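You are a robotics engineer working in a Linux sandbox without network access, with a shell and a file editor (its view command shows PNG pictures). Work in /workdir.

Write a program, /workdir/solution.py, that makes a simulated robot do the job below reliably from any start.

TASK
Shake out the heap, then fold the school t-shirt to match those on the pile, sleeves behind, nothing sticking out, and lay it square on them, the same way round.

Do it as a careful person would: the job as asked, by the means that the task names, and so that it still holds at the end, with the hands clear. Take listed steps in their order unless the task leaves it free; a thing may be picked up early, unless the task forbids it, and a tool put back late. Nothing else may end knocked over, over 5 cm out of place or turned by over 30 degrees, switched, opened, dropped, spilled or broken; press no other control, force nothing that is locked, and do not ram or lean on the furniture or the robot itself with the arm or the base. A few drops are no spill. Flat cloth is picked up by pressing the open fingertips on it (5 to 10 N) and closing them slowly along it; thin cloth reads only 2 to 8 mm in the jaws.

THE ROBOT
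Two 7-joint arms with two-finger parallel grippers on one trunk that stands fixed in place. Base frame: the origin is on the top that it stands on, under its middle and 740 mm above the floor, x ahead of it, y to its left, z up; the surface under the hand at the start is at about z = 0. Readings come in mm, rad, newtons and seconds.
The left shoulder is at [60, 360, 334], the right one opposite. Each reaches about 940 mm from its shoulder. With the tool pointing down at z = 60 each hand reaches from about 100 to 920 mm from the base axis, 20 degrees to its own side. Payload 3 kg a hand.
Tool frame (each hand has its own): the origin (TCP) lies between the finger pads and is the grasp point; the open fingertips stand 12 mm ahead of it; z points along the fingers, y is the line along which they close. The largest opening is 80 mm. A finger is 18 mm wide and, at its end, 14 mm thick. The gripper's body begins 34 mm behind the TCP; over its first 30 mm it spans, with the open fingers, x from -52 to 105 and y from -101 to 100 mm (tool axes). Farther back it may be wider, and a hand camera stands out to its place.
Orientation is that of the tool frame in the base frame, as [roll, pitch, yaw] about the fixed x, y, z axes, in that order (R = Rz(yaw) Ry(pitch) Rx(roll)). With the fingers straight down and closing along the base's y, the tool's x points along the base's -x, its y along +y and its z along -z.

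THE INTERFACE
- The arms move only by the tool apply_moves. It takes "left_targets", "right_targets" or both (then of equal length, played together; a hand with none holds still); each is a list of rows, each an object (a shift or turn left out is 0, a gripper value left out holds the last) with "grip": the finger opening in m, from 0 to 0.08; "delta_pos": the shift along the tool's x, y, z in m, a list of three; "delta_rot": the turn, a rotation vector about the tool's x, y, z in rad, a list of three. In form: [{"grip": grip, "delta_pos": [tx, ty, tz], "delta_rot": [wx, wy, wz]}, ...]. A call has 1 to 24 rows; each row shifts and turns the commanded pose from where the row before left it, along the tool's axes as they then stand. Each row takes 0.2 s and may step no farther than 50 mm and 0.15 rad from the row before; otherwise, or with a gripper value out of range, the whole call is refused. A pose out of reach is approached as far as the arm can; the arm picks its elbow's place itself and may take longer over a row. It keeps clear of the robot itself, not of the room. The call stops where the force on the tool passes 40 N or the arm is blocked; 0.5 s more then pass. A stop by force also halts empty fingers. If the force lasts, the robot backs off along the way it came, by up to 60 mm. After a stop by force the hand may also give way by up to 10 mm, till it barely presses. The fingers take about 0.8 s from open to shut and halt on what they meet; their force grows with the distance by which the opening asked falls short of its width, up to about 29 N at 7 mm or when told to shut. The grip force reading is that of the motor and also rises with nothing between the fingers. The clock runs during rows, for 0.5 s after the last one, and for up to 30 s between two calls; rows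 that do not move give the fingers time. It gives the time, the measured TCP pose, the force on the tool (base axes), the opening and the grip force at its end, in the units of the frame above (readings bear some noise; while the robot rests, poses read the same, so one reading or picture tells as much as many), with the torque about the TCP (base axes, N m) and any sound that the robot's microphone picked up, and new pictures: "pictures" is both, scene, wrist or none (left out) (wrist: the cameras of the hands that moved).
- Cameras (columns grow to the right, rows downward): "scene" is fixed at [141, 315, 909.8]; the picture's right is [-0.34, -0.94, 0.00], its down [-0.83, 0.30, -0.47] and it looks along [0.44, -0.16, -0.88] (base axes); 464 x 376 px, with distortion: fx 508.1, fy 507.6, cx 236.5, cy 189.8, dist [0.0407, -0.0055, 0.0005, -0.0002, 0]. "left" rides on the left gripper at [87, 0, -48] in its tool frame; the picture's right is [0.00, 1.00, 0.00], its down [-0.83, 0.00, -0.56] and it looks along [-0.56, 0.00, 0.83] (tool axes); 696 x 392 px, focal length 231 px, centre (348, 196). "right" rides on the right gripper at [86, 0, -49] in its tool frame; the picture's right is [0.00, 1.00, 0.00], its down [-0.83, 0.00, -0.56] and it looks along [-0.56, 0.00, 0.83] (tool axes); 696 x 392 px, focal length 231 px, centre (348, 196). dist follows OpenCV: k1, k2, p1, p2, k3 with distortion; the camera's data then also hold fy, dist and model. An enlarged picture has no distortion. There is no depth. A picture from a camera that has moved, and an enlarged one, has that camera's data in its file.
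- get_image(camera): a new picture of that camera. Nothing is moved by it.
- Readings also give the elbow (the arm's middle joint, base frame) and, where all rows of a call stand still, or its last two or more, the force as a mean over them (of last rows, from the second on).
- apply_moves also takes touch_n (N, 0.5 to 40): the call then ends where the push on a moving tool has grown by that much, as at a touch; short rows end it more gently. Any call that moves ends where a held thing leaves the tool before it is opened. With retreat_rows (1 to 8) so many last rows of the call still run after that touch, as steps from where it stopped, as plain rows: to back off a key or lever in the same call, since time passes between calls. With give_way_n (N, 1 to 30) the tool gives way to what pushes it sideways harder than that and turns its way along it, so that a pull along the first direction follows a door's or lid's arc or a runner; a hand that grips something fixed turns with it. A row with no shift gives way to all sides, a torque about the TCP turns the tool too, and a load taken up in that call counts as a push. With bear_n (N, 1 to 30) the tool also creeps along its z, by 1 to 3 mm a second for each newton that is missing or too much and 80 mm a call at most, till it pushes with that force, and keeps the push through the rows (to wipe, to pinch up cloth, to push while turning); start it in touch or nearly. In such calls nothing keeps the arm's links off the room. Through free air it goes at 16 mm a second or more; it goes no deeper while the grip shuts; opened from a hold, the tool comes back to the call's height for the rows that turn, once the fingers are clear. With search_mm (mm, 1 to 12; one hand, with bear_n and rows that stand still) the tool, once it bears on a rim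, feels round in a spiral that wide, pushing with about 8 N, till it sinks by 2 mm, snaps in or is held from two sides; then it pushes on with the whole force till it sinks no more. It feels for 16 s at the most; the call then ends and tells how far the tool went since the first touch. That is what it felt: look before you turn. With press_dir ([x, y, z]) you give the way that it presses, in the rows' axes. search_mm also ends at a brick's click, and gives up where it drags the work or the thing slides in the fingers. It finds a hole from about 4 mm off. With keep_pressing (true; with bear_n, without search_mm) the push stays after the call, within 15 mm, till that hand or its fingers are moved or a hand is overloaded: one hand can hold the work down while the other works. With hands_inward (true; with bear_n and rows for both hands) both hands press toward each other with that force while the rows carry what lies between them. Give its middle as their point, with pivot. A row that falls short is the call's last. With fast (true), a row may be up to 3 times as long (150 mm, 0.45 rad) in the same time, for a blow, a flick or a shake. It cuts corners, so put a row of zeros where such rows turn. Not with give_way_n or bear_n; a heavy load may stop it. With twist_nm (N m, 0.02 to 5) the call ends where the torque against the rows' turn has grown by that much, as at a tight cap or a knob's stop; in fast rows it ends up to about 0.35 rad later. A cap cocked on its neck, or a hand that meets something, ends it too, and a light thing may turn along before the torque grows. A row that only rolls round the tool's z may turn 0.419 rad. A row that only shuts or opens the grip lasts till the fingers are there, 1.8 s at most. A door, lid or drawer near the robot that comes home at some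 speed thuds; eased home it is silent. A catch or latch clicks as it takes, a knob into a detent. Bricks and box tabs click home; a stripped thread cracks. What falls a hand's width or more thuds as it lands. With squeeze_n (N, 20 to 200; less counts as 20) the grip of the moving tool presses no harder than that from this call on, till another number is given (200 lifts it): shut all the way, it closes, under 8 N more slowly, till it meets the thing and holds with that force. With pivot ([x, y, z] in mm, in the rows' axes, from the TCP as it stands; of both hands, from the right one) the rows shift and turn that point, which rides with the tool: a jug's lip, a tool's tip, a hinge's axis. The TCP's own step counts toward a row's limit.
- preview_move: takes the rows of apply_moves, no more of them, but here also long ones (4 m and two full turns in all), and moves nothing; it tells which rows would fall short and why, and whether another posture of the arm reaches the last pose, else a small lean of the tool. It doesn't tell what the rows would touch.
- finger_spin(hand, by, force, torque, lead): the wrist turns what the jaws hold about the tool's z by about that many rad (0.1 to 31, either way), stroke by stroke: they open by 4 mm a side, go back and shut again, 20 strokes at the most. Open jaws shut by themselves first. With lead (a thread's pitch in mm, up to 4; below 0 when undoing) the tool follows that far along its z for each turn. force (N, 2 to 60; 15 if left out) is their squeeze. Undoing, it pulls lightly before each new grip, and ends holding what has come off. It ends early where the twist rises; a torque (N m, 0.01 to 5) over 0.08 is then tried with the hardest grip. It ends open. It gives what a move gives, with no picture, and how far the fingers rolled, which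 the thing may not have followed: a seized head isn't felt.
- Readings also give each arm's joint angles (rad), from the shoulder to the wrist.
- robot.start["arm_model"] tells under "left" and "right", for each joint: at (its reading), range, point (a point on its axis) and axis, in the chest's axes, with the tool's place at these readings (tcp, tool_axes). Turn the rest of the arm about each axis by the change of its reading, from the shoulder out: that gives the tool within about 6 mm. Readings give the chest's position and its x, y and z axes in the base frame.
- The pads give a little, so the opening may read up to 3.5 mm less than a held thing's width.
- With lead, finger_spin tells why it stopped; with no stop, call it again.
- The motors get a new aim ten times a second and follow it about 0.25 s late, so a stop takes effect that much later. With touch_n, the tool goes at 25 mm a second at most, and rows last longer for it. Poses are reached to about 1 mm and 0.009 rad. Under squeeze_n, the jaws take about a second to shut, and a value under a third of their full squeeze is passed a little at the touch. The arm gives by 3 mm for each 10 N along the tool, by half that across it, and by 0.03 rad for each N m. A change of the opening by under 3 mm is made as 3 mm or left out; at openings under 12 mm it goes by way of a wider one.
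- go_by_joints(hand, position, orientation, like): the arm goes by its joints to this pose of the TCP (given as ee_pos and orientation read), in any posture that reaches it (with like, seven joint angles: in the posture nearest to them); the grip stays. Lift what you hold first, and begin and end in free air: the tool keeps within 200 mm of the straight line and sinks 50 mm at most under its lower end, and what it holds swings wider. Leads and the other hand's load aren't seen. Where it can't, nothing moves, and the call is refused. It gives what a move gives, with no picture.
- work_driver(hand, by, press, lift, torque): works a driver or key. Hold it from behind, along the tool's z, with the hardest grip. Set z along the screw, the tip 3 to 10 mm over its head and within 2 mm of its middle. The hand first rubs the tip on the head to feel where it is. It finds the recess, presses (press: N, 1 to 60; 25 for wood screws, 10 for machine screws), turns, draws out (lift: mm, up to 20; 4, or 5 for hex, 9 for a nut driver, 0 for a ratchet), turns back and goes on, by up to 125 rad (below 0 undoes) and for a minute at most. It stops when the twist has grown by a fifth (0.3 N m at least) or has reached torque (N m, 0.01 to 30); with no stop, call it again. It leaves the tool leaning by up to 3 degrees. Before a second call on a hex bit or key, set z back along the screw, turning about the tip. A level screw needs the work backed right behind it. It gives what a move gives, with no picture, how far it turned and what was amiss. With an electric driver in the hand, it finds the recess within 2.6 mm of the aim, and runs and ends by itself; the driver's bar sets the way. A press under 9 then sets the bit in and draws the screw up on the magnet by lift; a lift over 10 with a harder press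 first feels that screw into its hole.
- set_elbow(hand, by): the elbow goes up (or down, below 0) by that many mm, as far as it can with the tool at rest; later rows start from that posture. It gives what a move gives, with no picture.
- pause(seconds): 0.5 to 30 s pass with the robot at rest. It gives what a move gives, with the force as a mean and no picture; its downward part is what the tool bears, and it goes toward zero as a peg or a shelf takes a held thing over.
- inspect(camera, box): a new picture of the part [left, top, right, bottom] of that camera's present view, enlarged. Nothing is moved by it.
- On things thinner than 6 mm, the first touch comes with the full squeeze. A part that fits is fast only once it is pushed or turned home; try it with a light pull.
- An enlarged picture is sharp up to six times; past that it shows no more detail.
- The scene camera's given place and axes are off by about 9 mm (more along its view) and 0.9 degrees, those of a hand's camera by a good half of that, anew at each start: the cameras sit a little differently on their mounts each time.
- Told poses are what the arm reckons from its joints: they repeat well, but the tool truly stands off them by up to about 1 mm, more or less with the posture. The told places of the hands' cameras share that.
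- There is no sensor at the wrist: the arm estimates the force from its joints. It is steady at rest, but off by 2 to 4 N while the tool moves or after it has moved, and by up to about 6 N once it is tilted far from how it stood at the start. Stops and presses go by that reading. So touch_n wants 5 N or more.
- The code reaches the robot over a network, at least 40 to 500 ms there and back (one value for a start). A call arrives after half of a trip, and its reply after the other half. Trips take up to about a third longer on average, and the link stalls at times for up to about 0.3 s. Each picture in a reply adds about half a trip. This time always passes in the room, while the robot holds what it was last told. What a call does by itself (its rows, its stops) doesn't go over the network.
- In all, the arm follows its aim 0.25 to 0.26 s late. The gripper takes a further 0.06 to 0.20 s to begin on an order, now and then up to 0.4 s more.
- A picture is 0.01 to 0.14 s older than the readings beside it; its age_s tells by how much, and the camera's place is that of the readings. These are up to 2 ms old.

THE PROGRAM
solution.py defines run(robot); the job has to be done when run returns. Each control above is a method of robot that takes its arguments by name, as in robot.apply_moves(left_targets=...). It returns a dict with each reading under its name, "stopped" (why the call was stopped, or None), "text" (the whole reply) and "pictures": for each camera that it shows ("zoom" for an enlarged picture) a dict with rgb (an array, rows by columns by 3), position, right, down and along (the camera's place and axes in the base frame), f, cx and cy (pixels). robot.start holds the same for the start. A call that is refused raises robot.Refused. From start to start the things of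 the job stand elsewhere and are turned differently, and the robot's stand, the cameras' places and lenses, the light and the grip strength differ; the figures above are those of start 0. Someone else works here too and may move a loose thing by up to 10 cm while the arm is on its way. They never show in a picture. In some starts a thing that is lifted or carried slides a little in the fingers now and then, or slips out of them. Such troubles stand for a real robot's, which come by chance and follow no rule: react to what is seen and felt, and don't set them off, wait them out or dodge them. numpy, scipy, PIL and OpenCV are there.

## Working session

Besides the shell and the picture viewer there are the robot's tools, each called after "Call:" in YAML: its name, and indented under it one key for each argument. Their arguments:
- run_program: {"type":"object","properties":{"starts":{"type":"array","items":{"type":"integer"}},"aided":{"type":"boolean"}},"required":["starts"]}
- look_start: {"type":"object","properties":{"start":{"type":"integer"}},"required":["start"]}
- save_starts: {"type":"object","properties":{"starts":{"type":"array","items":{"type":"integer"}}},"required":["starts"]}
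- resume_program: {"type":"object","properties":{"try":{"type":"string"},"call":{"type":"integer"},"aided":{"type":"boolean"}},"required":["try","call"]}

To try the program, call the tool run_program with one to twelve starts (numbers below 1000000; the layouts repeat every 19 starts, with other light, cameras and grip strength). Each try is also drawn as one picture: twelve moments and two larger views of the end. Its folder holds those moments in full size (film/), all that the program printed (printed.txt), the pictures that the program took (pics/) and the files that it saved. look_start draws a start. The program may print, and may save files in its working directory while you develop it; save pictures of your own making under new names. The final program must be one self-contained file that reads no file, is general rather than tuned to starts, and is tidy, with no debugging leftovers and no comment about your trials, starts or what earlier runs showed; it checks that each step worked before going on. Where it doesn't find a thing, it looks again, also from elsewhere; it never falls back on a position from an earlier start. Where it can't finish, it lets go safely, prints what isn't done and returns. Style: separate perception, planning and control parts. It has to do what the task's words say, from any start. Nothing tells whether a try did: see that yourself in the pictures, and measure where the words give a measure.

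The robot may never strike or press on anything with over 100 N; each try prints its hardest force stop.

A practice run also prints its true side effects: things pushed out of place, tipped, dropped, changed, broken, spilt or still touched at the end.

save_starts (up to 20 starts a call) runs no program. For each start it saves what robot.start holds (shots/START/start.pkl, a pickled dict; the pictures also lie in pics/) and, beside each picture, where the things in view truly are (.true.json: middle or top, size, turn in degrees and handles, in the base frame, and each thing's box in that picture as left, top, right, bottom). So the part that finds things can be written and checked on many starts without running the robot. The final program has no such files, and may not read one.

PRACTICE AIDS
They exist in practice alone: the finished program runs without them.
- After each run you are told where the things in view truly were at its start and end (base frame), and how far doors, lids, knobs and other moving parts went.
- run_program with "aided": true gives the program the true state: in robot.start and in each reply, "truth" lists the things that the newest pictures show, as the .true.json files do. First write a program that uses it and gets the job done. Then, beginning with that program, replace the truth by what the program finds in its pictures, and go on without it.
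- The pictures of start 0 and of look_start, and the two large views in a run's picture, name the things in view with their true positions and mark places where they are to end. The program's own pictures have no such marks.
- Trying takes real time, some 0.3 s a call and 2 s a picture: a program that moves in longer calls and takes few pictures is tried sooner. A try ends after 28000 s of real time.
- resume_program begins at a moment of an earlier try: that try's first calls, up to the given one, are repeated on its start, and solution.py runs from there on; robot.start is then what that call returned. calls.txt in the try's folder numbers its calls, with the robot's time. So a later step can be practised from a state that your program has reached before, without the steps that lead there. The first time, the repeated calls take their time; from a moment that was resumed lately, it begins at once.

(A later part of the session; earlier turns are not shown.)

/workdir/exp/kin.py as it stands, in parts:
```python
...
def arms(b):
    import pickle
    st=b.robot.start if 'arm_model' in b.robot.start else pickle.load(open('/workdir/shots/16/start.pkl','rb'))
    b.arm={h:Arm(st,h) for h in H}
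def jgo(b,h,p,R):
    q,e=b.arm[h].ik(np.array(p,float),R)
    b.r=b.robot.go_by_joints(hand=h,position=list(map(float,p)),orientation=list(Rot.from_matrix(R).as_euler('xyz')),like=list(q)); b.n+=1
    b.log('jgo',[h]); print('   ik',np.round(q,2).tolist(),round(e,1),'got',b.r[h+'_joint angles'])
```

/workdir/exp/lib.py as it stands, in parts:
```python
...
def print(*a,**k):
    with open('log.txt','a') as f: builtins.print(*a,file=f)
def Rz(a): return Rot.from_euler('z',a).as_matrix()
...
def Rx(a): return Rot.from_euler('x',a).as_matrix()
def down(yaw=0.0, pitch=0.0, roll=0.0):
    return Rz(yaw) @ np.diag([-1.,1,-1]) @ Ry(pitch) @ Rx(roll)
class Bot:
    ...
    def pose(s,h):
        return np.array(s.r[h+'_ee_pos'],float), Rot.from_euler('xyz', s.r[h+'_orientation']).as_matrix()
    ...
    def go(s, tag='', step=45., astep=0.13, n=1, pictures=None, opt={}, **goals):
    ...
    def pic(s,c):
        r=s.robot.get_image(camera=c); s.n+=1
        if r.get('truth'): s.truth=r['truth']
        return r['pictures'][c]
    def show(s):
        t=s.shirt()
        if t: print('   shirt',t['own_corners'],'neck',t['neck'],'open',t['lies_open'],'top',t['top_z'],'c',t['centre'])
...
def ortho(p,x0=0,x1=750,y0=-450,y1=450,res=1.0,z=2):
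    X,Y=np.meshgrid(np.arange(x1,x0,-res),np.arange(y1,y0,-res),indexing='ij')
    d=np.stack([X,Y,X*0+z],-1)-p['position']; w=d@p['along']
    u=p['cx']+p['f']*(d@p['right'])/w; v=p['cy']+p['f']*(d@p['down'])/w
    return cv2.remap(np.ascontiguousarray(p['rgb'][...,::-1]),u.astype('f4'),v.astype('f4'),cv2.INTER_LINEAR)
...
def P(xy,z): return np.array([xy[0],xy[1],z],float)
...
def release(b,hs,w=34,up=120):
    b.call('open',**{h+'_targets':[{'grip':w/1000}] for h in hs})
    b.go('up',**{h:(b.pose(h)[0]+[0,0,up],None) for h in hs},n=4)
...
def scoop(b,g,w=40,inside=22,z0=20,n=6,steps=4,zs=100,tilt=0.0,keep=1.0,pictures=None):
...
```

```bash
cd /workdir; cat exp/lib.py | head -150; cat exp/e12.py; cat exp/e13.py; cat exp/e15.py; ls runs | tail -22
```

```text
import numpy as np, pickle, time, cv2, os
from scipy.spatial.transform import Rotation as Rot, Slerp
np.set_printoptions(precision=1, suppress=True, linewidth=160)
H=('left','right')
import builtins, traceback
def print(*a,**k):
    with open('log.txt','a') as f: builtins.print(*a,file=f)
def Rz(a): return Rot.from_euler('z',a).as_matrix()
def Ry(a): return Rot.from_euler('y',a).as_matrix()
def Rx(a): return Rot.from_euler('x',a).as_matrix()
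def down(yaw=0.0, pitch=0.0, roll=0.0):
    return Rz(yaw) @ np.diag([-1.,1,-1]) @ Ry(pitch) @ Rx(roll)
class Bot:
    def __init__(s, robot):
        s.robot=robot; s.r=robot.start; s.t0=time.time(); s.n=0; s.truth=robot.start.get('truth')
    def pose(s,h):
        return np.array(s.r[h+'_ee_pos'],float), Rot.from_euler('xyz', s.r[h+'_orientation']).as_matrix()
    def shirt(s):
        for t in s.truth or []:
            if 'own_corners' in t: return t
    def log(s,tag,hs):
        r=s.r
        print(f"#{s.n} {tag} t={r['time']:.1f} real={time.time()-s.t0:.0f}", *[f"{h[0]}:{np.array(r[h+'_ee_pos'])} F{np.array(r[h+'_wrist_force'])} w{r[h+'_grip_width']}" for h in hs], r['stopped'] or '', *[l for l in r['text'].split('\n') if 'approach' in l or 'short' in l or 'near' in l], flush=True)
    def call(s,tag='',**kw):
        s.r=s.robot.apply_moves(**kw); s.n+=1
        if s.r.get('truth'): s.truth=s.r['truth']
        s.log(tag,[h for h in H if h+'_targets' in kw])
        return s.r
    def play(s, paths, tag='', pictures=None, **opt):
        n=len(next(iter(paths.values())))
        for i0 in range(0,n,24):
            kw={}
            for h,path in paths.items():
                p,R=s.pose(h); rows=[]
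                for (p1,R1,g) in path[i0:i0+24]:
                    lim=149 if opt.get('fast') else 49.5
                    if np.linalg.norm(p1-p)>lim: p1=p+(p1-p)*lim/np.linalg.norm(p1-p)
                    w=Rot.from_matrix(R.T@R1).as_rotvec(); lim*=0.003
                    if np.linalg.norm(w)>lim: R1=R@Rot.from_rotvec(w*lim/np.linalg.norm(w)).as_matrix()
                    row={'delta_pos':list(R.T@(p1-p)/1000),'delta_rot':list(Rot.from_matrix(R.T@R1).as_rotvec())}
                    if g is not None: row['grip']=g/1000
                    rows.append(row); p,R=p1,R1
                kw[h+'_targets']=rows
            if pictures and i0+24>=n: kw['pictures']=pictures
            s.call(tag,**kw,**opt)
            if s.r['stopped']: break
        return s.r
    def go(s, tag='', step=45., astep=0.13, n=1, pictures=None, opt={}, **goals):
        # goals: hand=(p,R,grip) or list of those
        goals={h:(g if isinstance(g,list) else [g]) for h,g in goals.items()}
        cur={h:s.pose(h) for h in goals}; paths={h:[] for h in goals}
        for k in range(len(next(iter(goals.values())))):
            m=n; tg={}
            for h in goals:
                g=tuple(goals[h][k])+(None,None)
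                p1=cur[h][0] if g[0] is None else np.array(g[0],float); R1=cur[h][1] if g[1] is None else g[1]
                tg[h]=(p1,R1,g[2])
                m=max(m,int(np.ceil(np.linalg.norm(p1-cur[h][0])/step)),int(np.ceil(Rot.from_matrix(cur[h][1].T@R1).magnitude()/astep)))
            for h in goals:
                p0,R0=cur[h]; p1,R1,g=tg[h]; w=Rot.from_matrix(R0.T@R1).as_rotvec()
                paths[h]+=[(p0+(p1-p0)*i/m,R0@Rot.from_rotvec(w*i/m).as_matrix(),g) for i in range(1,m+1)]
                cur[h]=(p1,R1)
        return s.play(paths,tag,pictures,**opt)
    def grip(s,tag='grip',pictures=None,**g):
        kw={h+'_targets':[{'grip':v/1000}] for h,v in g.items()}
        if pictures: kw['pictures']=pictures
        return s.call(tag,**kw)
    def pic(s,c):
        r=s.robot.get_image(camera=c); s.n+=1
        if r.get('truth'): s.truth=r['truth']
        return r['pictures'][c]
    def show(s):
        t=s.shirt()
        if t: print('   shirt',t['own_corners'],'neck',t['neck'],'open',t['lies_open'],'top',t['top_z'],'c',t['centre'])
def pinch(b,h,xy,yaw,w=40,z0=17,n=7,steps=4,zs=110,pictures=None):
    b.go('over',**{h:[([xy[0],xy[1],zs],down(yaw),w),([xy[0],xy[1],z0],down(yaw),w)]})
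    b.call('close',**{h+'_targets':[{'grip':w/1000}]*3+[{'grip':w*(1-(i+1)/steps)/1000} for i in range(steps)]+[{'grip':0}]*1},bear_n=n,**({'pictures':pictures} if pictures else {}))
def wrap(a,c=0,per=2*np.pi): return (a-c+per/2)%per-per/2+c
def arc(h,r,a0,a1,z,pitch,n=None):
    s=np.array([60,360 if h=='left' else -360]); n=n or int(abs(a1-a0)/0.3)+1
    return [([s[0]+r*np.cos(a),s[1]+r*np.sin(a),z],down(a,pitch)) for a in np.linspace(a0,a1,n+1)[1:]]
def pinch2(b,g,w=36,z0=16,n=7,steps=4,zs=110,pictures=None):
    # g: hand -> (xy, R)
    b.go('over',**{h:[([xy[0],xy[1],zs],R,w),([xy[0],xy[1],z0],R,w)] for h,(xy,R) in g.items()})
    rows=[{'grip':w/1000}]*2+[{'grip':w*(1-(i+1)/steps)/1000,'delta_pos':[1e-4*(-1)**i,0,0]} for i in range(steps)]+[{'grip':0,'delta_pos':[0,0,0]}]*2
    b.call('close',**{h+'_targets':rows for h in g},bear_n=n,**({'pictures':pictures} if pictures else {}))
def ortho(p,x0=0,x1=750,y0=-450,y1=450,res=1.0,z=2):
    X,Y=np.meshgrid(np.arange(x1,x0,-res),np.arange(y1,y0,-res),indexing='ij')
    d=np.stack([X,Y,X*0+z],-1)-p['position']; w=d@p['along']
    u=p['cx']+p['f']*(d@p['right'])/w; v=p['cy']+p['f']*(d@p['down'])/w
    return cv2.remap(np.ascontiguousarray(p['rgb'][...,::-1]),u.astype('f4'),v.astype('f4'),cv2.INTER_LINEAR)
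def top(b,name,c=(400,0),h='right',z=420,other=True):
    o='left' if h=='right' else 'right'; sg=1 if h=='right' else -1
    g={h:([c[0]+130,c[1],z],down(0,0.6),80)}
    if other: g[o]=([380,sg*480,350],down(0,0),80)
    b.go('look',**g,pictures='wrist'); b.show()
    cv2.imwrite(name+'.png',ortho(b.r['pictures'][h],c[0]-330,c[0]+330,c[1]-400,c[1]+400))
def P(xy,z): return np.array([xy[0],xy[1],z],float)
def fold(b,g,ends,zend=24,k=0.85,n=10,tag='fold',zmax=400):
    paths={}
    for h in g:
        p0,R=b.pose(h); e=P(ends[h],zend); r=np.linalg.norm((e-p0)[:2])/2
        paths[h]=[(p0+(e-p0)*(1-np.cos(a))/2+[0,0,min(zmax,k*r)*np.sin(a)],R,None) for a in np.linspace(0,np.pi,n+1)[1:]]
    b.play(paths,tag)
def release(b,hs,w=34,up=120):
    b.call('open',**{h+'_targets':[{'grip':w/1000}] for h in hs})
    b.go('up',**{h:(b.pose(h)[0]+[0,0,up],None) for h in hs},n=4)
def frame(b):
    t=b.shirt(); H0,H1=[np.array(p[:2]) for p in t['own_corners'][:2]]
    o=(H0+H1)/2; v=(H1-H0)/np.linalg.norm(H1-H0); u=np.array([v[1],-v[0]])
    if u@(np.array(t['neck'][:2])-o)<0: u=-u
    v=np.array([-u[1],u[0]])
    return o,u,v
def sidefold(b,o,u,v,s,f=92,B=(305,195)):
    A=(22,149); pts=[A,B]; w=[o+u*p[0]+v*s*p[1] for p in pts]; e=[o+u*p[0]+v*s*(2*f-p[1]) for p in pts]
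    own='left' if s*v[1]>0 else 'right'; oth='right' if own=='left' else 'left'
    far=int(w[1][0]>w[0][0]); a=wrap(np.arctan2(u[1],u[0]),0,np.pi)
    b.go('mid',**{own:(P(w[far],170),down(a)),oth:(P(w[1-far],170),down(a))})
    g={own:(w[far],down(a)),oth:(w[1-far],down(a))}
    pinch2(b,g,zs=100); b.show()
    fold(b,g,{own:e[far],oth:e[1-far]}); b.show()
    release(b,H)
from scipy import ndimage as ndi
def blue(bgr):
    f=cv2.GaussianBlur(bgr,(0,0),1).astype(float)
    return ndi.binary_fill_holes((f[...,0]>1.25*f[...,2]+6))
def rect(b,name,c,z=10):
    h='right'
    im=ortho(b.r['pictures'][h],c[0]-330,c[0]+330,c[1]-400,c[1]+400,z=z)
    lab,n=ndi.label(blue(im)); best=None
    for k in range(1,n+1):
        ii,jj=np.nonzero(lab==k)
        if len(ii)<8000: continue
        pts=np.c_[c[0]+330-ii,c[1]+400-jj].astype('f4'); d=np.linalg.norm(pts.mean(0)-c)
        if best is None or d<best[0]: best=(d,pts)
    (cx,cy),(w,hh),a=cv2.minAreaRect(best[1]); a=np.radians(a)
    if w<hh: w,hh,a=hh,w,a+np.pi/2
    a=wrap(a,0,np.pi); print('   rect',name,np.array([cx,cy,w,hh,np.degrees(a)]),'fill',round(len(best[1])/w/hh,3))
    return np.array([cx,cy]),w,hh,np.array([np.cos(a),np.sin(a)])
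def scoop(b,g,w=40,inside=22,z0=20,n=6,steps=4,zs=100,tilt=0.0,keep=1.0,pictures=None):
    # g: hand -> (edge point, inward direction, R); the inner finger stands still
    goals={};rows={}
    for h,(e,d,R) in g.items():
        c=np.array(e)+np.array(d)*(inside-w/2); d3=P(d,0)
        R=Rot.from_rotvec(np.cross(d3,[0,0,1])*tilt).as_matrix()@R
        goals[h]=[(P(c,zs),R,w),(P(c,z0),R,w)]
        sh=list(R.T@d3*keep*w/2/steps/1000+[1e-5,0,0])
        rows[h+'_targets']=[{'grip':w/1000}]*2+[{'grip':w*(1-(i+1)/steps)/1000,'delta_pos':sh} for i in range(steps)]+[{'grip':0,'delta_pos':[1e-5,0,0]}]*2
    b.go('over',**goals)
    b.call('close',**rows,bear_n=n,**({'pictures':pictures} if pictures else {}))
def run(robot):
    b=Bot(robot); arms(b); V=variant()
    p,R=b.pose('right'); p=p[:2]; a0=0.69
    pts=[((400,-90),26),((385,-180),26),((375,-250),40),((368,-310),90),((365,-360),110),((355,-420),110),((335,-500),100),((305,-595),90)]
    path=[]; a=a0
    for q,z in pts:
        q=np.array(q,float); dl=np.linalg.norm(q-p); t=np.arctan2(*(p-q)[::-1]); a=t+2*np.arctan(np.tan((a-t)/2)*np.exp(-dl/150)); p=q
        path.append((P(q,z),Rz(a-a0)@R))
    b.go('drag',right=path[:-4],step=25); b.show(); b.pic('right')
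    b.go('drag',right=path[-4:-2],step=20); b.show(); b.pic('right')
    b.go('drag',right=path[-2:],step=20); b.show(); b.pic('right')
    release(b,['right'],w=50)
    top(b,'o5',(330,-380))
def run(robot):
    b=Bot(robot); arms(b)
    c=np.array([426.3,12.1]); L=403; u=np.array([1.,0.017]); v=np.array([-u[1],u[0]]); a=0.017
    e=c-u*(L/2-22)
    g={'left':(e+v*72,u,down(a-np.pi/2)),'right':(e-v*72,u,down(a+np.pi/2))}
    jgo(b,'right',P(e-v*110+u*30,200),g['right'][2]); jgo(b,'left',P(e+v*110+u*30,200),g['left'][2])
    scoop(b,g,z0=20,w=44,inside=30,keep=0.5); b.show()
    def path(pts): return {h:[([x,11+(72 if h=='left' else -72),z],None) for x,z in pts] for h in H}
    b.go('drag',**path([(255,35),(175,40)])); b.show()
    x0,x1=175,528
    b.go('over',**path([((x0+x1)/2-(x1-x0)/2*np.cos(t),34+150*np.sin(t)) for t in np.linspace(0,np.pi,13)[1:]]),n=1,step=40); b.show()
    release(b,H,w=40); b.go('apart',left=([450,130,250],None),right=([450,-130,250],None))
    top(b,'o4',(400,0)); c,L,W,u=rect(b,'pack',(400,0))
    carry(b,c,L)
def carry(b,c,L,inside=72,w=66):
    u=np.array([1.,0.017]); v=np.array([-u[1],u[0]]); a=0.017
    e=c+u*L/2; g={'left':(e+v*70,-u,down(a-np.pi/2)),'right':(e-v*70,-u,down(a+np.pi/2))}
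    jgo(b,'right',P(e-v*110-u*50,200),g['right'][2]); jgo(b,'left',P(e+v*110-u*50,200),g['left'][2])
    scoop(b,g,z0=27,w=w,inside=inside,keep=0.8,steps=6); b.show()
    pc=np.array([315,-460.]); pa=np.radians(-7); pu=np.array([np.cos(pa),np.sin(pa)]); pv=np.array([-pu[1],pu[0]])
    def key(q,an,z,tilt,lean):
        vv=np.array([-np.sin(an),np.cos(an)])
        return {h:(P(q+s*70*vv,z),Rz(an)@Ry(tilt)@Rx(-lean*(h=='left'))@down(-s*np.pi/2)) for h,s in (('left',1),('right',-1))}
    def go(tag,ks,**kw): b.go(tag,**{h:[k[h] for k in ks] for h in H},**kw); b.show()
    q=e-u*65
    go('lift',[key(q-u*15,a,100,0,0),key(q-u*70,a,200,0.2,0),key(q-u*100,a,260,0.3,0)],step=35,pictures='both')
    go('over',[key(np.array([380,-230.]),pa/2,265,0.4,0.2),key(pc-pu*20,pa,260,0.6,0.5),key(pc-pu*80,pa,240,0.75,0.5)],step=35,pictures='both')
    end=pc+pu*(111-66)
    go('lay',[key(pc-pu*80,pa,215,0.75,0.5),key(pc-pu*45,pa,180,0.6,0.5),key(end-pu*25,pa,115,0.2,0.45),key(end,pa,84,0,0.4)],step=20,pictures='wrist')
    b.call('open',**{h+'_targets':[{'grip':0.05}] for h in H})
    go('up',[key(end+pu*10,pa,110,0,0.4),key(end+pu*10,pa,200,0,0.4)],step=30)
    b.go('away',left=([420,100,300],down(-0.8)))
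    b.go('look',right=([430,-480,400],down(-0.2,0.55),80),pictures='wrist'); b.show()
    cv2.imwrite('o5.png',ortho(b.r['pictures']['right'],100,560,-700,-220,z=62,res=.7))
    print([ (t['name'],t['centre'],t.get('turn')) for t in b.truth])
def run(robot):
    b=Bot(robot); arms(b)
    a=-0.02; u=np.array([1.,a]); v=np.array([-u[1],u[0]])
    e=np.array([186.,2.]); g={'left':(e+v*72,u,down(a-np.pi/2)),'right':(e-v*72,u,down(a+np.pi/2))}
    jgo(b,'right',P(e-v*110+u*90,200),g['right'][2]); jgo(b,'left',P(e+v*110+u*90,200),g['left'][2])
    scoop(b,g,z0=30,w=62,inside=70,keep=0.8,steps=6); b.show()
    pc=np.array([315,-460.]); pa=np.radians(-7); pu=np.array([np.cos(pa),np.sin(pa)]); pv=np.array([-pu[1],pu[0]])
    def key(q,an,z,tilt,lean):
        vv=np.array([-np.sin(an),np.cos(an)])
        return {h:(P(q+s*72*vv,z),Rz(an)@Ry(tilt)@Rx(-lean*(h=='left'))@down(-s*np.pi/2)) for h,s in (('left',1),('right',-1))}
    def go(tag,ks,**kw): b.go(tag,**{h:[k[h] for k in ks] for h in H},**kw); b.show()
    q=e+u*64
    go('lift',[key(q+u*25,a,100,0,0),key(q+u*90,a,180,0.2,0),key(q+u*140,a,265,0.3,0)],step=35,pictures='wrist')
    go('over',[key(np.array([370,-230.]),pa/2,275,0.4,0.2),key(pc-pu*20,pa,270,0.6,0.5),key(pc-pu*85,pa,250,0.75,0.5)],step=35,pictures='wrist')
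    end=pc+pu*(108-64)
    go('lay',[key(pc-pu*85,pa,215,0.75,0.5),key(pc-pu*45,pa,180,0.6,0.5),key(end-pu*25,pa,115,0.3,0.45),key(end,pa,84,0.2,0.4)],step=20,pictures='wrist')
    b.call('open',**{h+'_targets':[{'grip':0.05}] for h in H})
    go('up',[key(end+pu*25,pa,100,0.2,0.4),key(end+pu*50,pa,130,0,0.4),key(end+pu*50,pa,200,0,0.4)],step=30)
    b.go('away',left=([420,100,300],down(-0.8)))
    b.go('look',right=([430,-480,400],down(-0.2,0.55),80),pictures='wrist'); b.show()
    cv2.imwrite('o5.png',ortho(b.r['pictures']['right'],100,560,-700,-220,z=62,res=.7))
019_start35
020_start35
021_start35
022_start35
023_start35
024_start35
025_start0
025_start10
025_start12
025_start13
025_start2
025_start3
025_start4
025_start5
025_start6
025_start7
025_start8
025_start9
026_start35
027_start35
028_start35
029_start35
```

```bash
cd /workdir; cat exp/kin.py | head -120; cat exp/e10.py; ls runs/024_start35 runs/024_start35/pics runs/024_start35/film
```

```text
class Arm:
    def __init__(s,start,h):
        m=start['arm_model'][h]; A=np.array(start['chest axes'],float).T; o=np.array(start['chest position'],float)
        s.at=np.array(m['at']); s.axis=np.array(m['axis'])@A.T; s.axis/=np.linalg.norm(s.axis,axis=1)[:,None]
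        s.point=np.array(m['point'])@A.T+o; s.tcp=A@np.array(m['tcp'])+o; s.R=A@np.array(m['tool_axes']).T
        s.lo,s.hi=np.array(m['range']).T; s.sh=s.point[0]
    def fk(s,q):
        R=np.eye(3); t=np.zeros(3); ax=[]; pt=[]
        for a,p,d in zip(s.axis,s.point,q-s.at):
            ax.append(R@a); pt.append(R@p+t)
            K=np.array([[0,-a[2],a[1]],[a[2],0,-a[0]],[-a[1],a[0],0]]); Q=np.eye(3)+np.sin(d)*K+(1-np.cos(d))*K@K
            t=t+R@(p-Q@p); R=R@Q
        return R@s.tcp+t,R@s.R,np.array(ax),np.array(pt)
    def ik(s,p,R,q=None,pull=0.3,it=60):
        if q is None:
            d=p-200*R[:,2]-s.sh; a=np.arctan2(d[1],d[0]); q=np.array([a*s.axis[0,2],0.2,0,2.2,0,0.7,0.])
            R0=s.fk(q)[1]; q[6]=wrap(np.arctan2(R[:,0]@R0[:,1],R[:,0]@R0[:,0])*np.sign(s.axis[6]@s.R[:,2]),(s.lo[6]+s.hi[6])/2)
        q=np.clip(q,s.lo+.03,s.hi-.03)
        for i in range(it):
            p0,R0,ax,pt=s.fk(q); e=np.r_[(p-p0)/300,Rot.from_matrix(R@R0.T).as_rotvec()]
            J=np.r_[np.cross(ax,p0-pt).T/300,ax.T]; free=np.ones(7)
            for _ in range(2):
                Jf=J*free; Ji=Jf.T@np.linalg.inv(Jf@Jf.T+1e-3*np.eye(6))
                dq=Ji@e+(np.eye(7)-Ji@Jf)@(np.array([0,0,-q[2],0,0,0,0])*pull*free*(i<it-15))
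                free=((q+dq>s.lo+.03)&(q+dq<s.hi-.03))*1.
                if free.all(): break
            q=np.clip(q+dq*min(1,0.4/max(1e-9,abs(dq).max())),s.lo+.03,s.hi-.03)
            if abs(dq).max()<1e-4: break
        p0,R0,_,_=s.fk(q)
        return q,np.linalg.norm(p-p0)+300*Rot.from_matrix(R@R0.T).magnitude()
def arms(b):
    import pickle
    st=b.robot.start if 'arm_model' in b.robot.start else pickle.load(open('/workdir/shots/16/start.pkl','rb'))
    b.arm={h:Arm(st,h) for h in H}
def jgo(b,h,p,R):
    q,e=b.arm[h].ik(np.array(p,float),R)
    b.r=b.robot.go_by_joints(hand=h,position=list(map(float,p)),orientation=list(Rot.from_matrix(R).as_euler('xyz')),like=list(q)); b.n+=1
    b.log('jgo',[h]); print('   ik',np.round(q,2).tolist(),round(e,1),'got',b.r[h+'_joint angles'])
def run(robot):
    b=Bot(robot); arms(b)
    c=np.array([426.3,12.1]); L=403; u=np.array([1.,0.017]); v=np.array([-u[1],u[0]]); a=0.017
    e=c-u*(L/2-22)
    g={'left':(e+v*72,u,down(a-np.pi/2)),'right':(e-v*72,u,down(a+np.pi/2))}
    jgo(b,'right',P(e-v*110+u*30,200),g['right'][2]); jgo(b,'left',P(e+v*110+u*30,200),g['left'][2])
    scoop(b,g,z0=20,w=44,inside=30,keep=0.5); b.show()
    def path(pts): return {h:[([x,11+(72 if h=='left' else -72),z],None) for x,z in pts] for h in H}
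    b.go('drag',**path([(255,35),(175,40)])); b.show()
    x0,x1=175,562
    b.go('over',**path([((x0+x1)/2-(x1-x0)/2*np.cos(t),34+160*np.sin(t)) for t in np.linspace(0,np.pi,13)[1:]]),n=1,step=40,pictures='wrist'); b.show()
    release(b,H,w=40); b.go('apart',left=([450,130,250],None),right=([450,-130,250],None))
    top(b,'o4',(400,0)); rect(b,'pack',(400,0))
runs/024_start35:
calls.txt
film
film.png
log.txt
o5.png
pics
printed.txt
solution.py

runs/024_start35/film:
00_124s.png
01_124s.png
02_130s.png
03_130s.png
04_130s.png
05_137s.png
06_137s.png
07_146s.png
08_146s.png
09_146s.png
10_149s.png
11_149s.png

runs/024_start35/pics:
071_right.json
071_right.png
074_right.json
074_right.png
076_right.json
076_right.png
080_left.json
080_left.png
080_right.json
080_right.png
```

View /workdir/runs/024_start35/film.png

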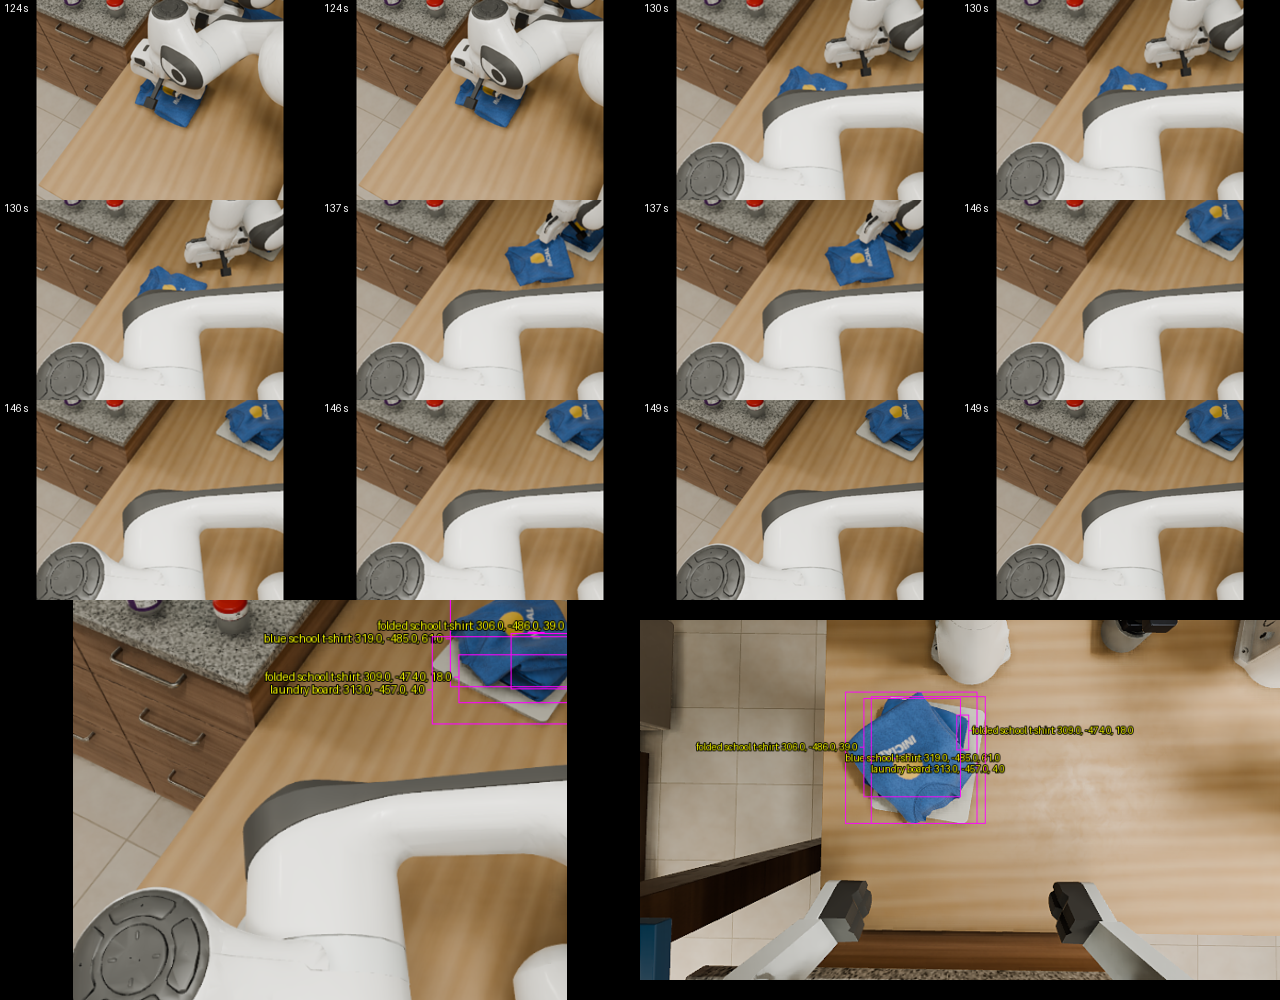

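```bash
cd /workdir; python3 cat.py 3 0.7 runs/018_start35/o4.png runs/024_start35/o5.png runs/029_start35/o5.png; cat cat.py; cat runs/018_start35/log.txt | tail -20; cat runs/024_start35/log.txt
```

```text
import sys,cv2,numpy as np,glob
cols=int(sys.argv[1]); sc=float(sys.argv[2]); fs=[f for p in sys.argv[3:] for f in sorted(glob.glob(p))]
ims=[cv2.resize(cv2.imread(f),None,fx=sc,fy=sc,interpolation=cv2.INTER_AREA) for f in fs]
h=max(i.shape[0] for i in ims); w=max(i.shape[1] for i in ims); out=[]
for f,i in zip(fs,ims):
    c=np.zeros((h,w,3),np.uint8); c[:i.shape[0],:i.shape[1]]=i; cv2.putText(c,f.replace('runs/','').replace('start','s')[:-4],(3,14),0,0.5,(0,0,255),1); out.append(c)
while len(out)%cols: out.append(out[0]*0)
cv2.imwrite('/workdir/tmp/m.png',np.vstack([np.hstack(out[i:i+cols]) for i in range(0,len(out),cols)]))
#1 jgo t=99.7 real=5 r:[ 278.  -100.4  199.9] F[2.7 0.7 0.5] w79.5 
   ik [0.87, -0.42, -0.0, 2.89, -0.0, 0.67, -0.72] 0.0 got [0.857, -0.417, 0.019, 2.889, 0.007, 0.668, -0.719]
#2 jgo t=105.7 real=13 l:[274.6 119.8 199.8] F[0.6 0.3 1.6] w79.9 
   ik [-1.31, 0.92, 2.01, 2.86, -0.97, 1.06, -0.02] 0.0 got [-1.299, 0.934, 2.0, 2.855, -0.984, 1.079, -0.002]
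#3 over t=107.4 real=18 l:[253.9  80.   20.5] F[-0.3  1.1  0.5] w44.0 r:[256.  -62.8  20. ] F[ 1.4 -0.3  1.1] w43.5 
#4 close t=109.6 real=36 l:[264.4  79.9  17.9] F[-1.   0.2  4.3] w6.3 r:[267.3 -62.5  16.8] F[0.  0.4 6.4] w3.8 
   shirt [[605.0, 61.0, 13.0], [577.0, -35.0, 21.0], [297.0, -56.0, 18.0], [287.0, 46.0, 13.0]] neck [241.0, -8.0, 8.0] open 0.49 top 41.0 c [416.0, 9.0, 8.0]
#5 drag t=111.4 real=50 l:[175.6  83.7  38.3] F[1.9 0.1 0.8] w4.8 r:[175.1 -61.7  38.7] F[1.8 0.  0. ] w3.6 
   shirt [[516.0, 55.0, 13.0], [485.0, -40.0, 21.0], [206.0, -56.0, 25.0], [196.0, 52.0, 14.0]] neck [155.0, -5.0, 26.0] open 0.49 top 46.0 c [324.0, 7.0, 10.0]
#6 over t=118.9 real=110 l:[561.2  82.3  34. ] F[ 1.1 -1.3  1.6] w4.8 r:[561.6 -59.9  32.6] F[1.3 0.6 1.1] w3.6 
   shirt [[522.0, 60.0, 1.0], [487.0, -41.0, 18.0], [558.0, -30.0, 3.0], [549.0, 59.0, 1.0]] neck [541.0, -6.0, 29.0] open 0.26 top 40.0 c [487.0, 9.0, 14.0]
#7 open t=120.4 real=122 l:[561.   82.5  34.1] F[ 1.3 -0.8  1.1] w39.8 r:[561.4 -60.   32.7] F[1.5 0.3 0.7] w39.8 
#8 up t=122.0 real=130 l:[561.4  83.  153.5] F[ 0.5  0.6 -0.9] w39.8 r:[561.7 -59.8 152.7] F[1.5 0.4 0.1] w39.8 
#9 apart t=123.6 real=132 l:[449.9 130.4 250.6] F[ 1.2 -0.5  0.7] w39.8 r:[ 450.1 -130.7  249.7] F[2.  0.7 0.7] w39.8 
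#10 look t=127.0 real=137 l:[380.7 479.9 351.1] F[ 0.6 -0.9  0.2] w79.8 r:[529.2   1.  419.3] F[1.5 0.1 0.6] w79.7 
   shirt [[518.0, 58.0, 2.0], [482.0, -38.0, 16.0], [550.0, -28.0, 3.0], [541.0, 57.0, 1.0]] neck [610.0, -10.0, 2.0] open 0.31 top 42.0 c [484.0, 9.0, 14.0]
   rect pack [501.4  13.1 237.5 205.9   2.2] fill 0.899
VARIANT 0
#1 drag t=137.2 real=20 r:[ 367.2 -309.9   89.7] F[ 0.9  0.  -0.6] w6.7 
   shirt [[378.0, -162.0, 2.0], [402.0, -266.0, 24.0], [455.0, -216.0, 4.0], [397.0, -148.0, 1.0]] neck [492.0, -162.0, 2.0] open 0.29 top 97.0 c [379.0, -223.0, 23.0]
#3 drag t=139.5 real=36 r:[ 355.3 -420.4  110.2] F[ 1.6  0.6 -0.5] w6.7 
   shirt [[347.0, -272.0, 1.0], [383.0, -357.0, 50.0], [421.0, -321.0, 4.0], [365.0, -256.0, 1.0]] neck [460.0, -262.0, 2.0] open 0.28 top 118.0 c [356.0, -330.0, 35.0]
#5 drag t=142.6 real=60 r:[ 304.  -594.6   90.5] F[1.6 0.6 0.4] w6.7 
   shirt [[319.0, -402.0, 51.0], [342.0, -521.0, 68.0], [371.0, -447.0, 52.0], [333.0, -395.0, 41.0]] neck [427.0, -426.0, 35.0] open 0.3 top 98.0 c [319.0, -484.0, 63.0]
#7 open t=144.6 real=70 r:[ 304.2 -594.8   90.6] F[1.2 0.5 0.8] w50.3 
#8 up t=146.2 real=72 r:[ 303.8 -595.   210.5] F[2.1 0.7 0.5] w50.3 
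#9 look t=148.5 real=75 l:[380.1 480.6 350.2] F[ 0.1 -0.6  0. ] w79.8 r:[ 459.3 -379.   419.9] F[0.7 0.  1. ] w79.9 
   shirt [[319.0, -402.0, 51.0], [343.0, -521.0, 68.0], [371.0, -447.0, 52.0], [333.0, -396.0, 41.0]] neck [427.0, -426.0, 35.0] open 0.31 top 91.0 c [319.0, -485.0, 61.0]
```

View /workdir/tmp/m.png

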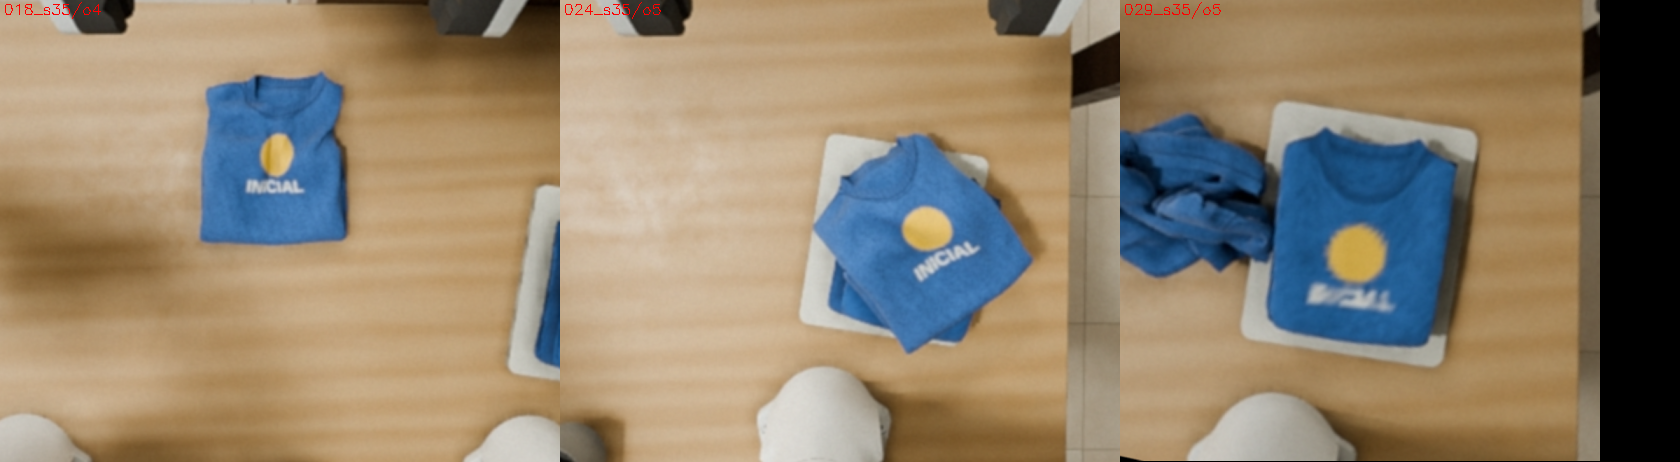

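```bash
cd /workdir; cat > exp/e16.py <<'E'
def run(robot):
    b=Bot(robot); arms(b)
    e=np.array([478.,-88.]); d=np.array([0,1.])
    jgo(b,'right',P(e,200),down(0))
    b.go('watch',left=([330,230,260],down(-1.0,0.0)))
    R=Rx(0.25)@down(0); print(R[:,2])
    scoop(b,{'right':(e,d,R)},w=64,inside=46,z0=30,n=8,keep=0.7,steps=6); b.show()
    p,R=b.pose('right')
    b.go('lift',right=(p+[0,-15,45],None),step=20); b.show(); b.pic('right')
    p=p[:2]+[0,-15]; a0=a=np.pi/2
    pts=[((430,-120),40),((365,-175),40),((330,-230),45),((320,-290),85),((314,-340),120),((306,-410),125),((298,-480),110),((292,-535),85)]
    path=[]
    for q,z in pts:
        q=np.array(q,float); dl=np.linalg.norm(q-p); t=np.arctan2(*(p-q)[::-1]); a=t+2*np.arctan(np.tan((a-t)/2)*np.exp(-dl/130)); p=q
        path.append((P(q,z),Rz(a-a0)@R))
    b.go('drag',right=path[:3],step=30); b.show(); b.pic('right')
    b.go('drag',right=path[3:6],step=25); b.show(); b.pic('right')
    b.go('drag',right=path[6:],step=20); b.show(); b.pic('right')
    release(b,['right'],w=50)
    b.go('look',right=([430,-480,400],down(-0.2,0.55),80),pictures='wrist'); b.show()
    cv2.imwrite('o5.png',ortho(b.r['pictures']['right'],100,560,-700,-220,z=62,res=.7))
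    print([ (t['name'],t['centre'],t.get('turn')) for t in b.truth])
E
cat exp/lib.py exp/kin.py exp/e16.py > solution.py
```

```text
(no output)
```

Call:
resume_program:
  try: "018_start35"
  call: 44
  aided: true

```text
start 35: the program ran to its end; ended at 148 s after 15 calls; force stops 0; side effects: none; picture: runs/030_start35/film.png
truly, at the start (base frame, mm): blue school t-shirt middle [557.0, 304.0, 32.0], its own corners (two of the hem, then the upper outer ends) [[478.0, 316.0, 1.0], [551.0, 309.0, 1.0], [585.0, 198.0, 1.0], [519.0, 391.0, 1.0]], the middle of its top edge [634.0, 265.0, 5.0], 21% lying open; dial middle [800.0, -140.0, 208.0], turned to 0.0 degrees (shut 0.0, open 355.0); kitchen timer middle [800.0, -140.0, 177.0], turned 0.0 degrees
truly, at the end (base frame, mm): blue school t-shirt middle [347.0, -247.0, 16.0], its own corners (two of the hem, then the upper outer ends) [[400.0, -207.0, 2.0], [337.0, -284.0, 21.0], [382.0, -302.0, 3.0], [420.0, -216.0, 1.0]], the middle of its top edge [447.0, -305.0, 2.0], 30% lying open; folded school t-shirt middle [315.0, -460.0, 39.0], turned -97.0 degrees; folded school t-shirt middle [313.0, -463.0, 18.0], turned -100.0 degrees; laundry board middle [313.0, -457.0, 4.0], turned -99.0 degrees
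truly, parts that move: dial turns from 0 (shut) to 355 (open) degrees: 0 at the start, 0 to 0 on the way, 0 at the end
```

```bash
cd /workdir; cat runs/030_start35/log.txt; python3 cat.py 3 0.75 'runs/030_start35/pics/*right.png' runs/030_start35/o5.png
```

```text
#1 jgo t=130.1 real=2 r:[478.3 -87.8 199.9] F[2.  0.4 0.9] w79.7 
   ik [0.58, 0.05, 0.0, 2.38, 0.0, 0.71, 0.58] 0.0 got [0.658, 0.052, -0.082, 2.382, 0.012, 0.705, 0.567]
#2 watch t=132.3 real=4 l:[329.5 230.2 259.2] F[0.2 0.5 0.1] w79.8 
[ 0.   0.2 -1. ]
#3 over t=134.0 real=8 r:[477.4 -74.5  30.7] F[ 1.2 -0.1  1.3] w63.7 
#4 close t=136.6 real=26 r:[478.  -49.5  23.7] F[ 1.5 -1.7  6.6] w8.5 
   shirt [[518.0, 58.0, 2.0], [479.0, -36.0, 6.0], [549.0, -28.0, 3.0], [541.0, 57.0, 1.0]] neck [610.0, -11.0, 2.0] open 0.29 top 42.0 c [484.0, 10.0, 13.0]
#5 lift t=137.9 real=35 r:[478.1 -64.9  66.6] F[ 0.3  0.1 -1. ] w8.4 
   shirt [[517.0, 51.0, 2.0], [482.0, -50.0, 37.0], [540.0, -44.0, 3.0], [539.0, 50.0, 1.0]] neck [600.0, -23.0, 2.0] open 0.28 top 83.0 c [483.0, -3.0, 24.0]
#7 drag t=140.6 real=55 r:[ 329.5 -229.3   45.1] F[ 1.8 -0.2  0.3] w8.3 
   shirt [[429.0, -142.0, 2.0], [344.0, -217.0, 18.0], [409.0, -236.0, 3.0], [448.0, -155.0, 1.0]] neck [468.0, -249.0, 2.0] open 0.3 top 62.0 c [371.0, -173.0, 17.0]
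#9 drag t=142.6 real=71 r:[ 319.6 -291.5   85.3] F[0.8 0.9 0.1] w8.3  right hand out of reach, approached as far as the arm can: row 4 (row 4: joint 4 at its end (1 is at the shoulder); short by 19.0 mm and 0.035 rad)
   shirt [[400.0, -205.0, 2.0], [334.0, -278.0, 55.0], [377.0, -297.0, 8.0], [421.0, -214.0, 1.0]] neck [438.0, -304.0, 2.0] open 0.27 top 102.0 c [347.0, -241.0, 32.0]
#11 drag t=143.8 real=79 r:[ 319.8 -294.8   85.1] F[1.4 1.4 0.2] w8.3  right hand out of reach, approached as far as the arm can: row 1 (row 1: joint 4 at its end (1 is at the shoulder); short by 16.0 mm and 0.017 rad)
   shirt [[399.0, -207.0, 2.0], [334.0, -282.0, 55.0], [377.0, -299.0, 8.0], [420.0, -216.0, 1.0]] neck [439.0, -306.0, 2.0] open 0.27 top 102.0 c [347.0, -244.0, 32.0]
#13 open t=145.3 real=88 r:[ 319.8 -294.9   84.9] F[1.3 1.3 0.5] w49.8 
#14 up t=146.4 real=91 r:[ 319.9 -294.8   86.2] F[1.7 1.4 0.5] w49.8  right hand out of reach, approached as far as the arm can: row 1 (row 1: joint 4 at its end (1 is at the shoulder); short by 29.0 mm and 0.0 rad)
#15 look t=147.8 real=94 r:[ 321.2 -295.2   86.5] F[1.8 1.2 0.6] w79.8  right hand out of reach, approached as far as the arm can: row 1 (row 1: joint 3, 4 at its end (1 is at the shoulder); short by 42.0 mm and 0.07 rad)
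   shirt [[400.0, -207.0, 2.0], [337.0, -284.0, 21.0], [382.0, -302.0, 3.0], [420.0, -216.0, 1.0]] neck [447.0, -305.0, 2.0] open 0.3 top 69.0 c [347.0, -247.0, 16.0]
[('blue school t-shirt', [347.0, -247.0, 16.0], None), ('folded school t-shirt', [315.0, -460.0, 39.0], None), ('folded school t-shirt', [313.0, -463.0, 18.0], None), ('laundry board', [313.0, -457.0, 4.0], None)]
```

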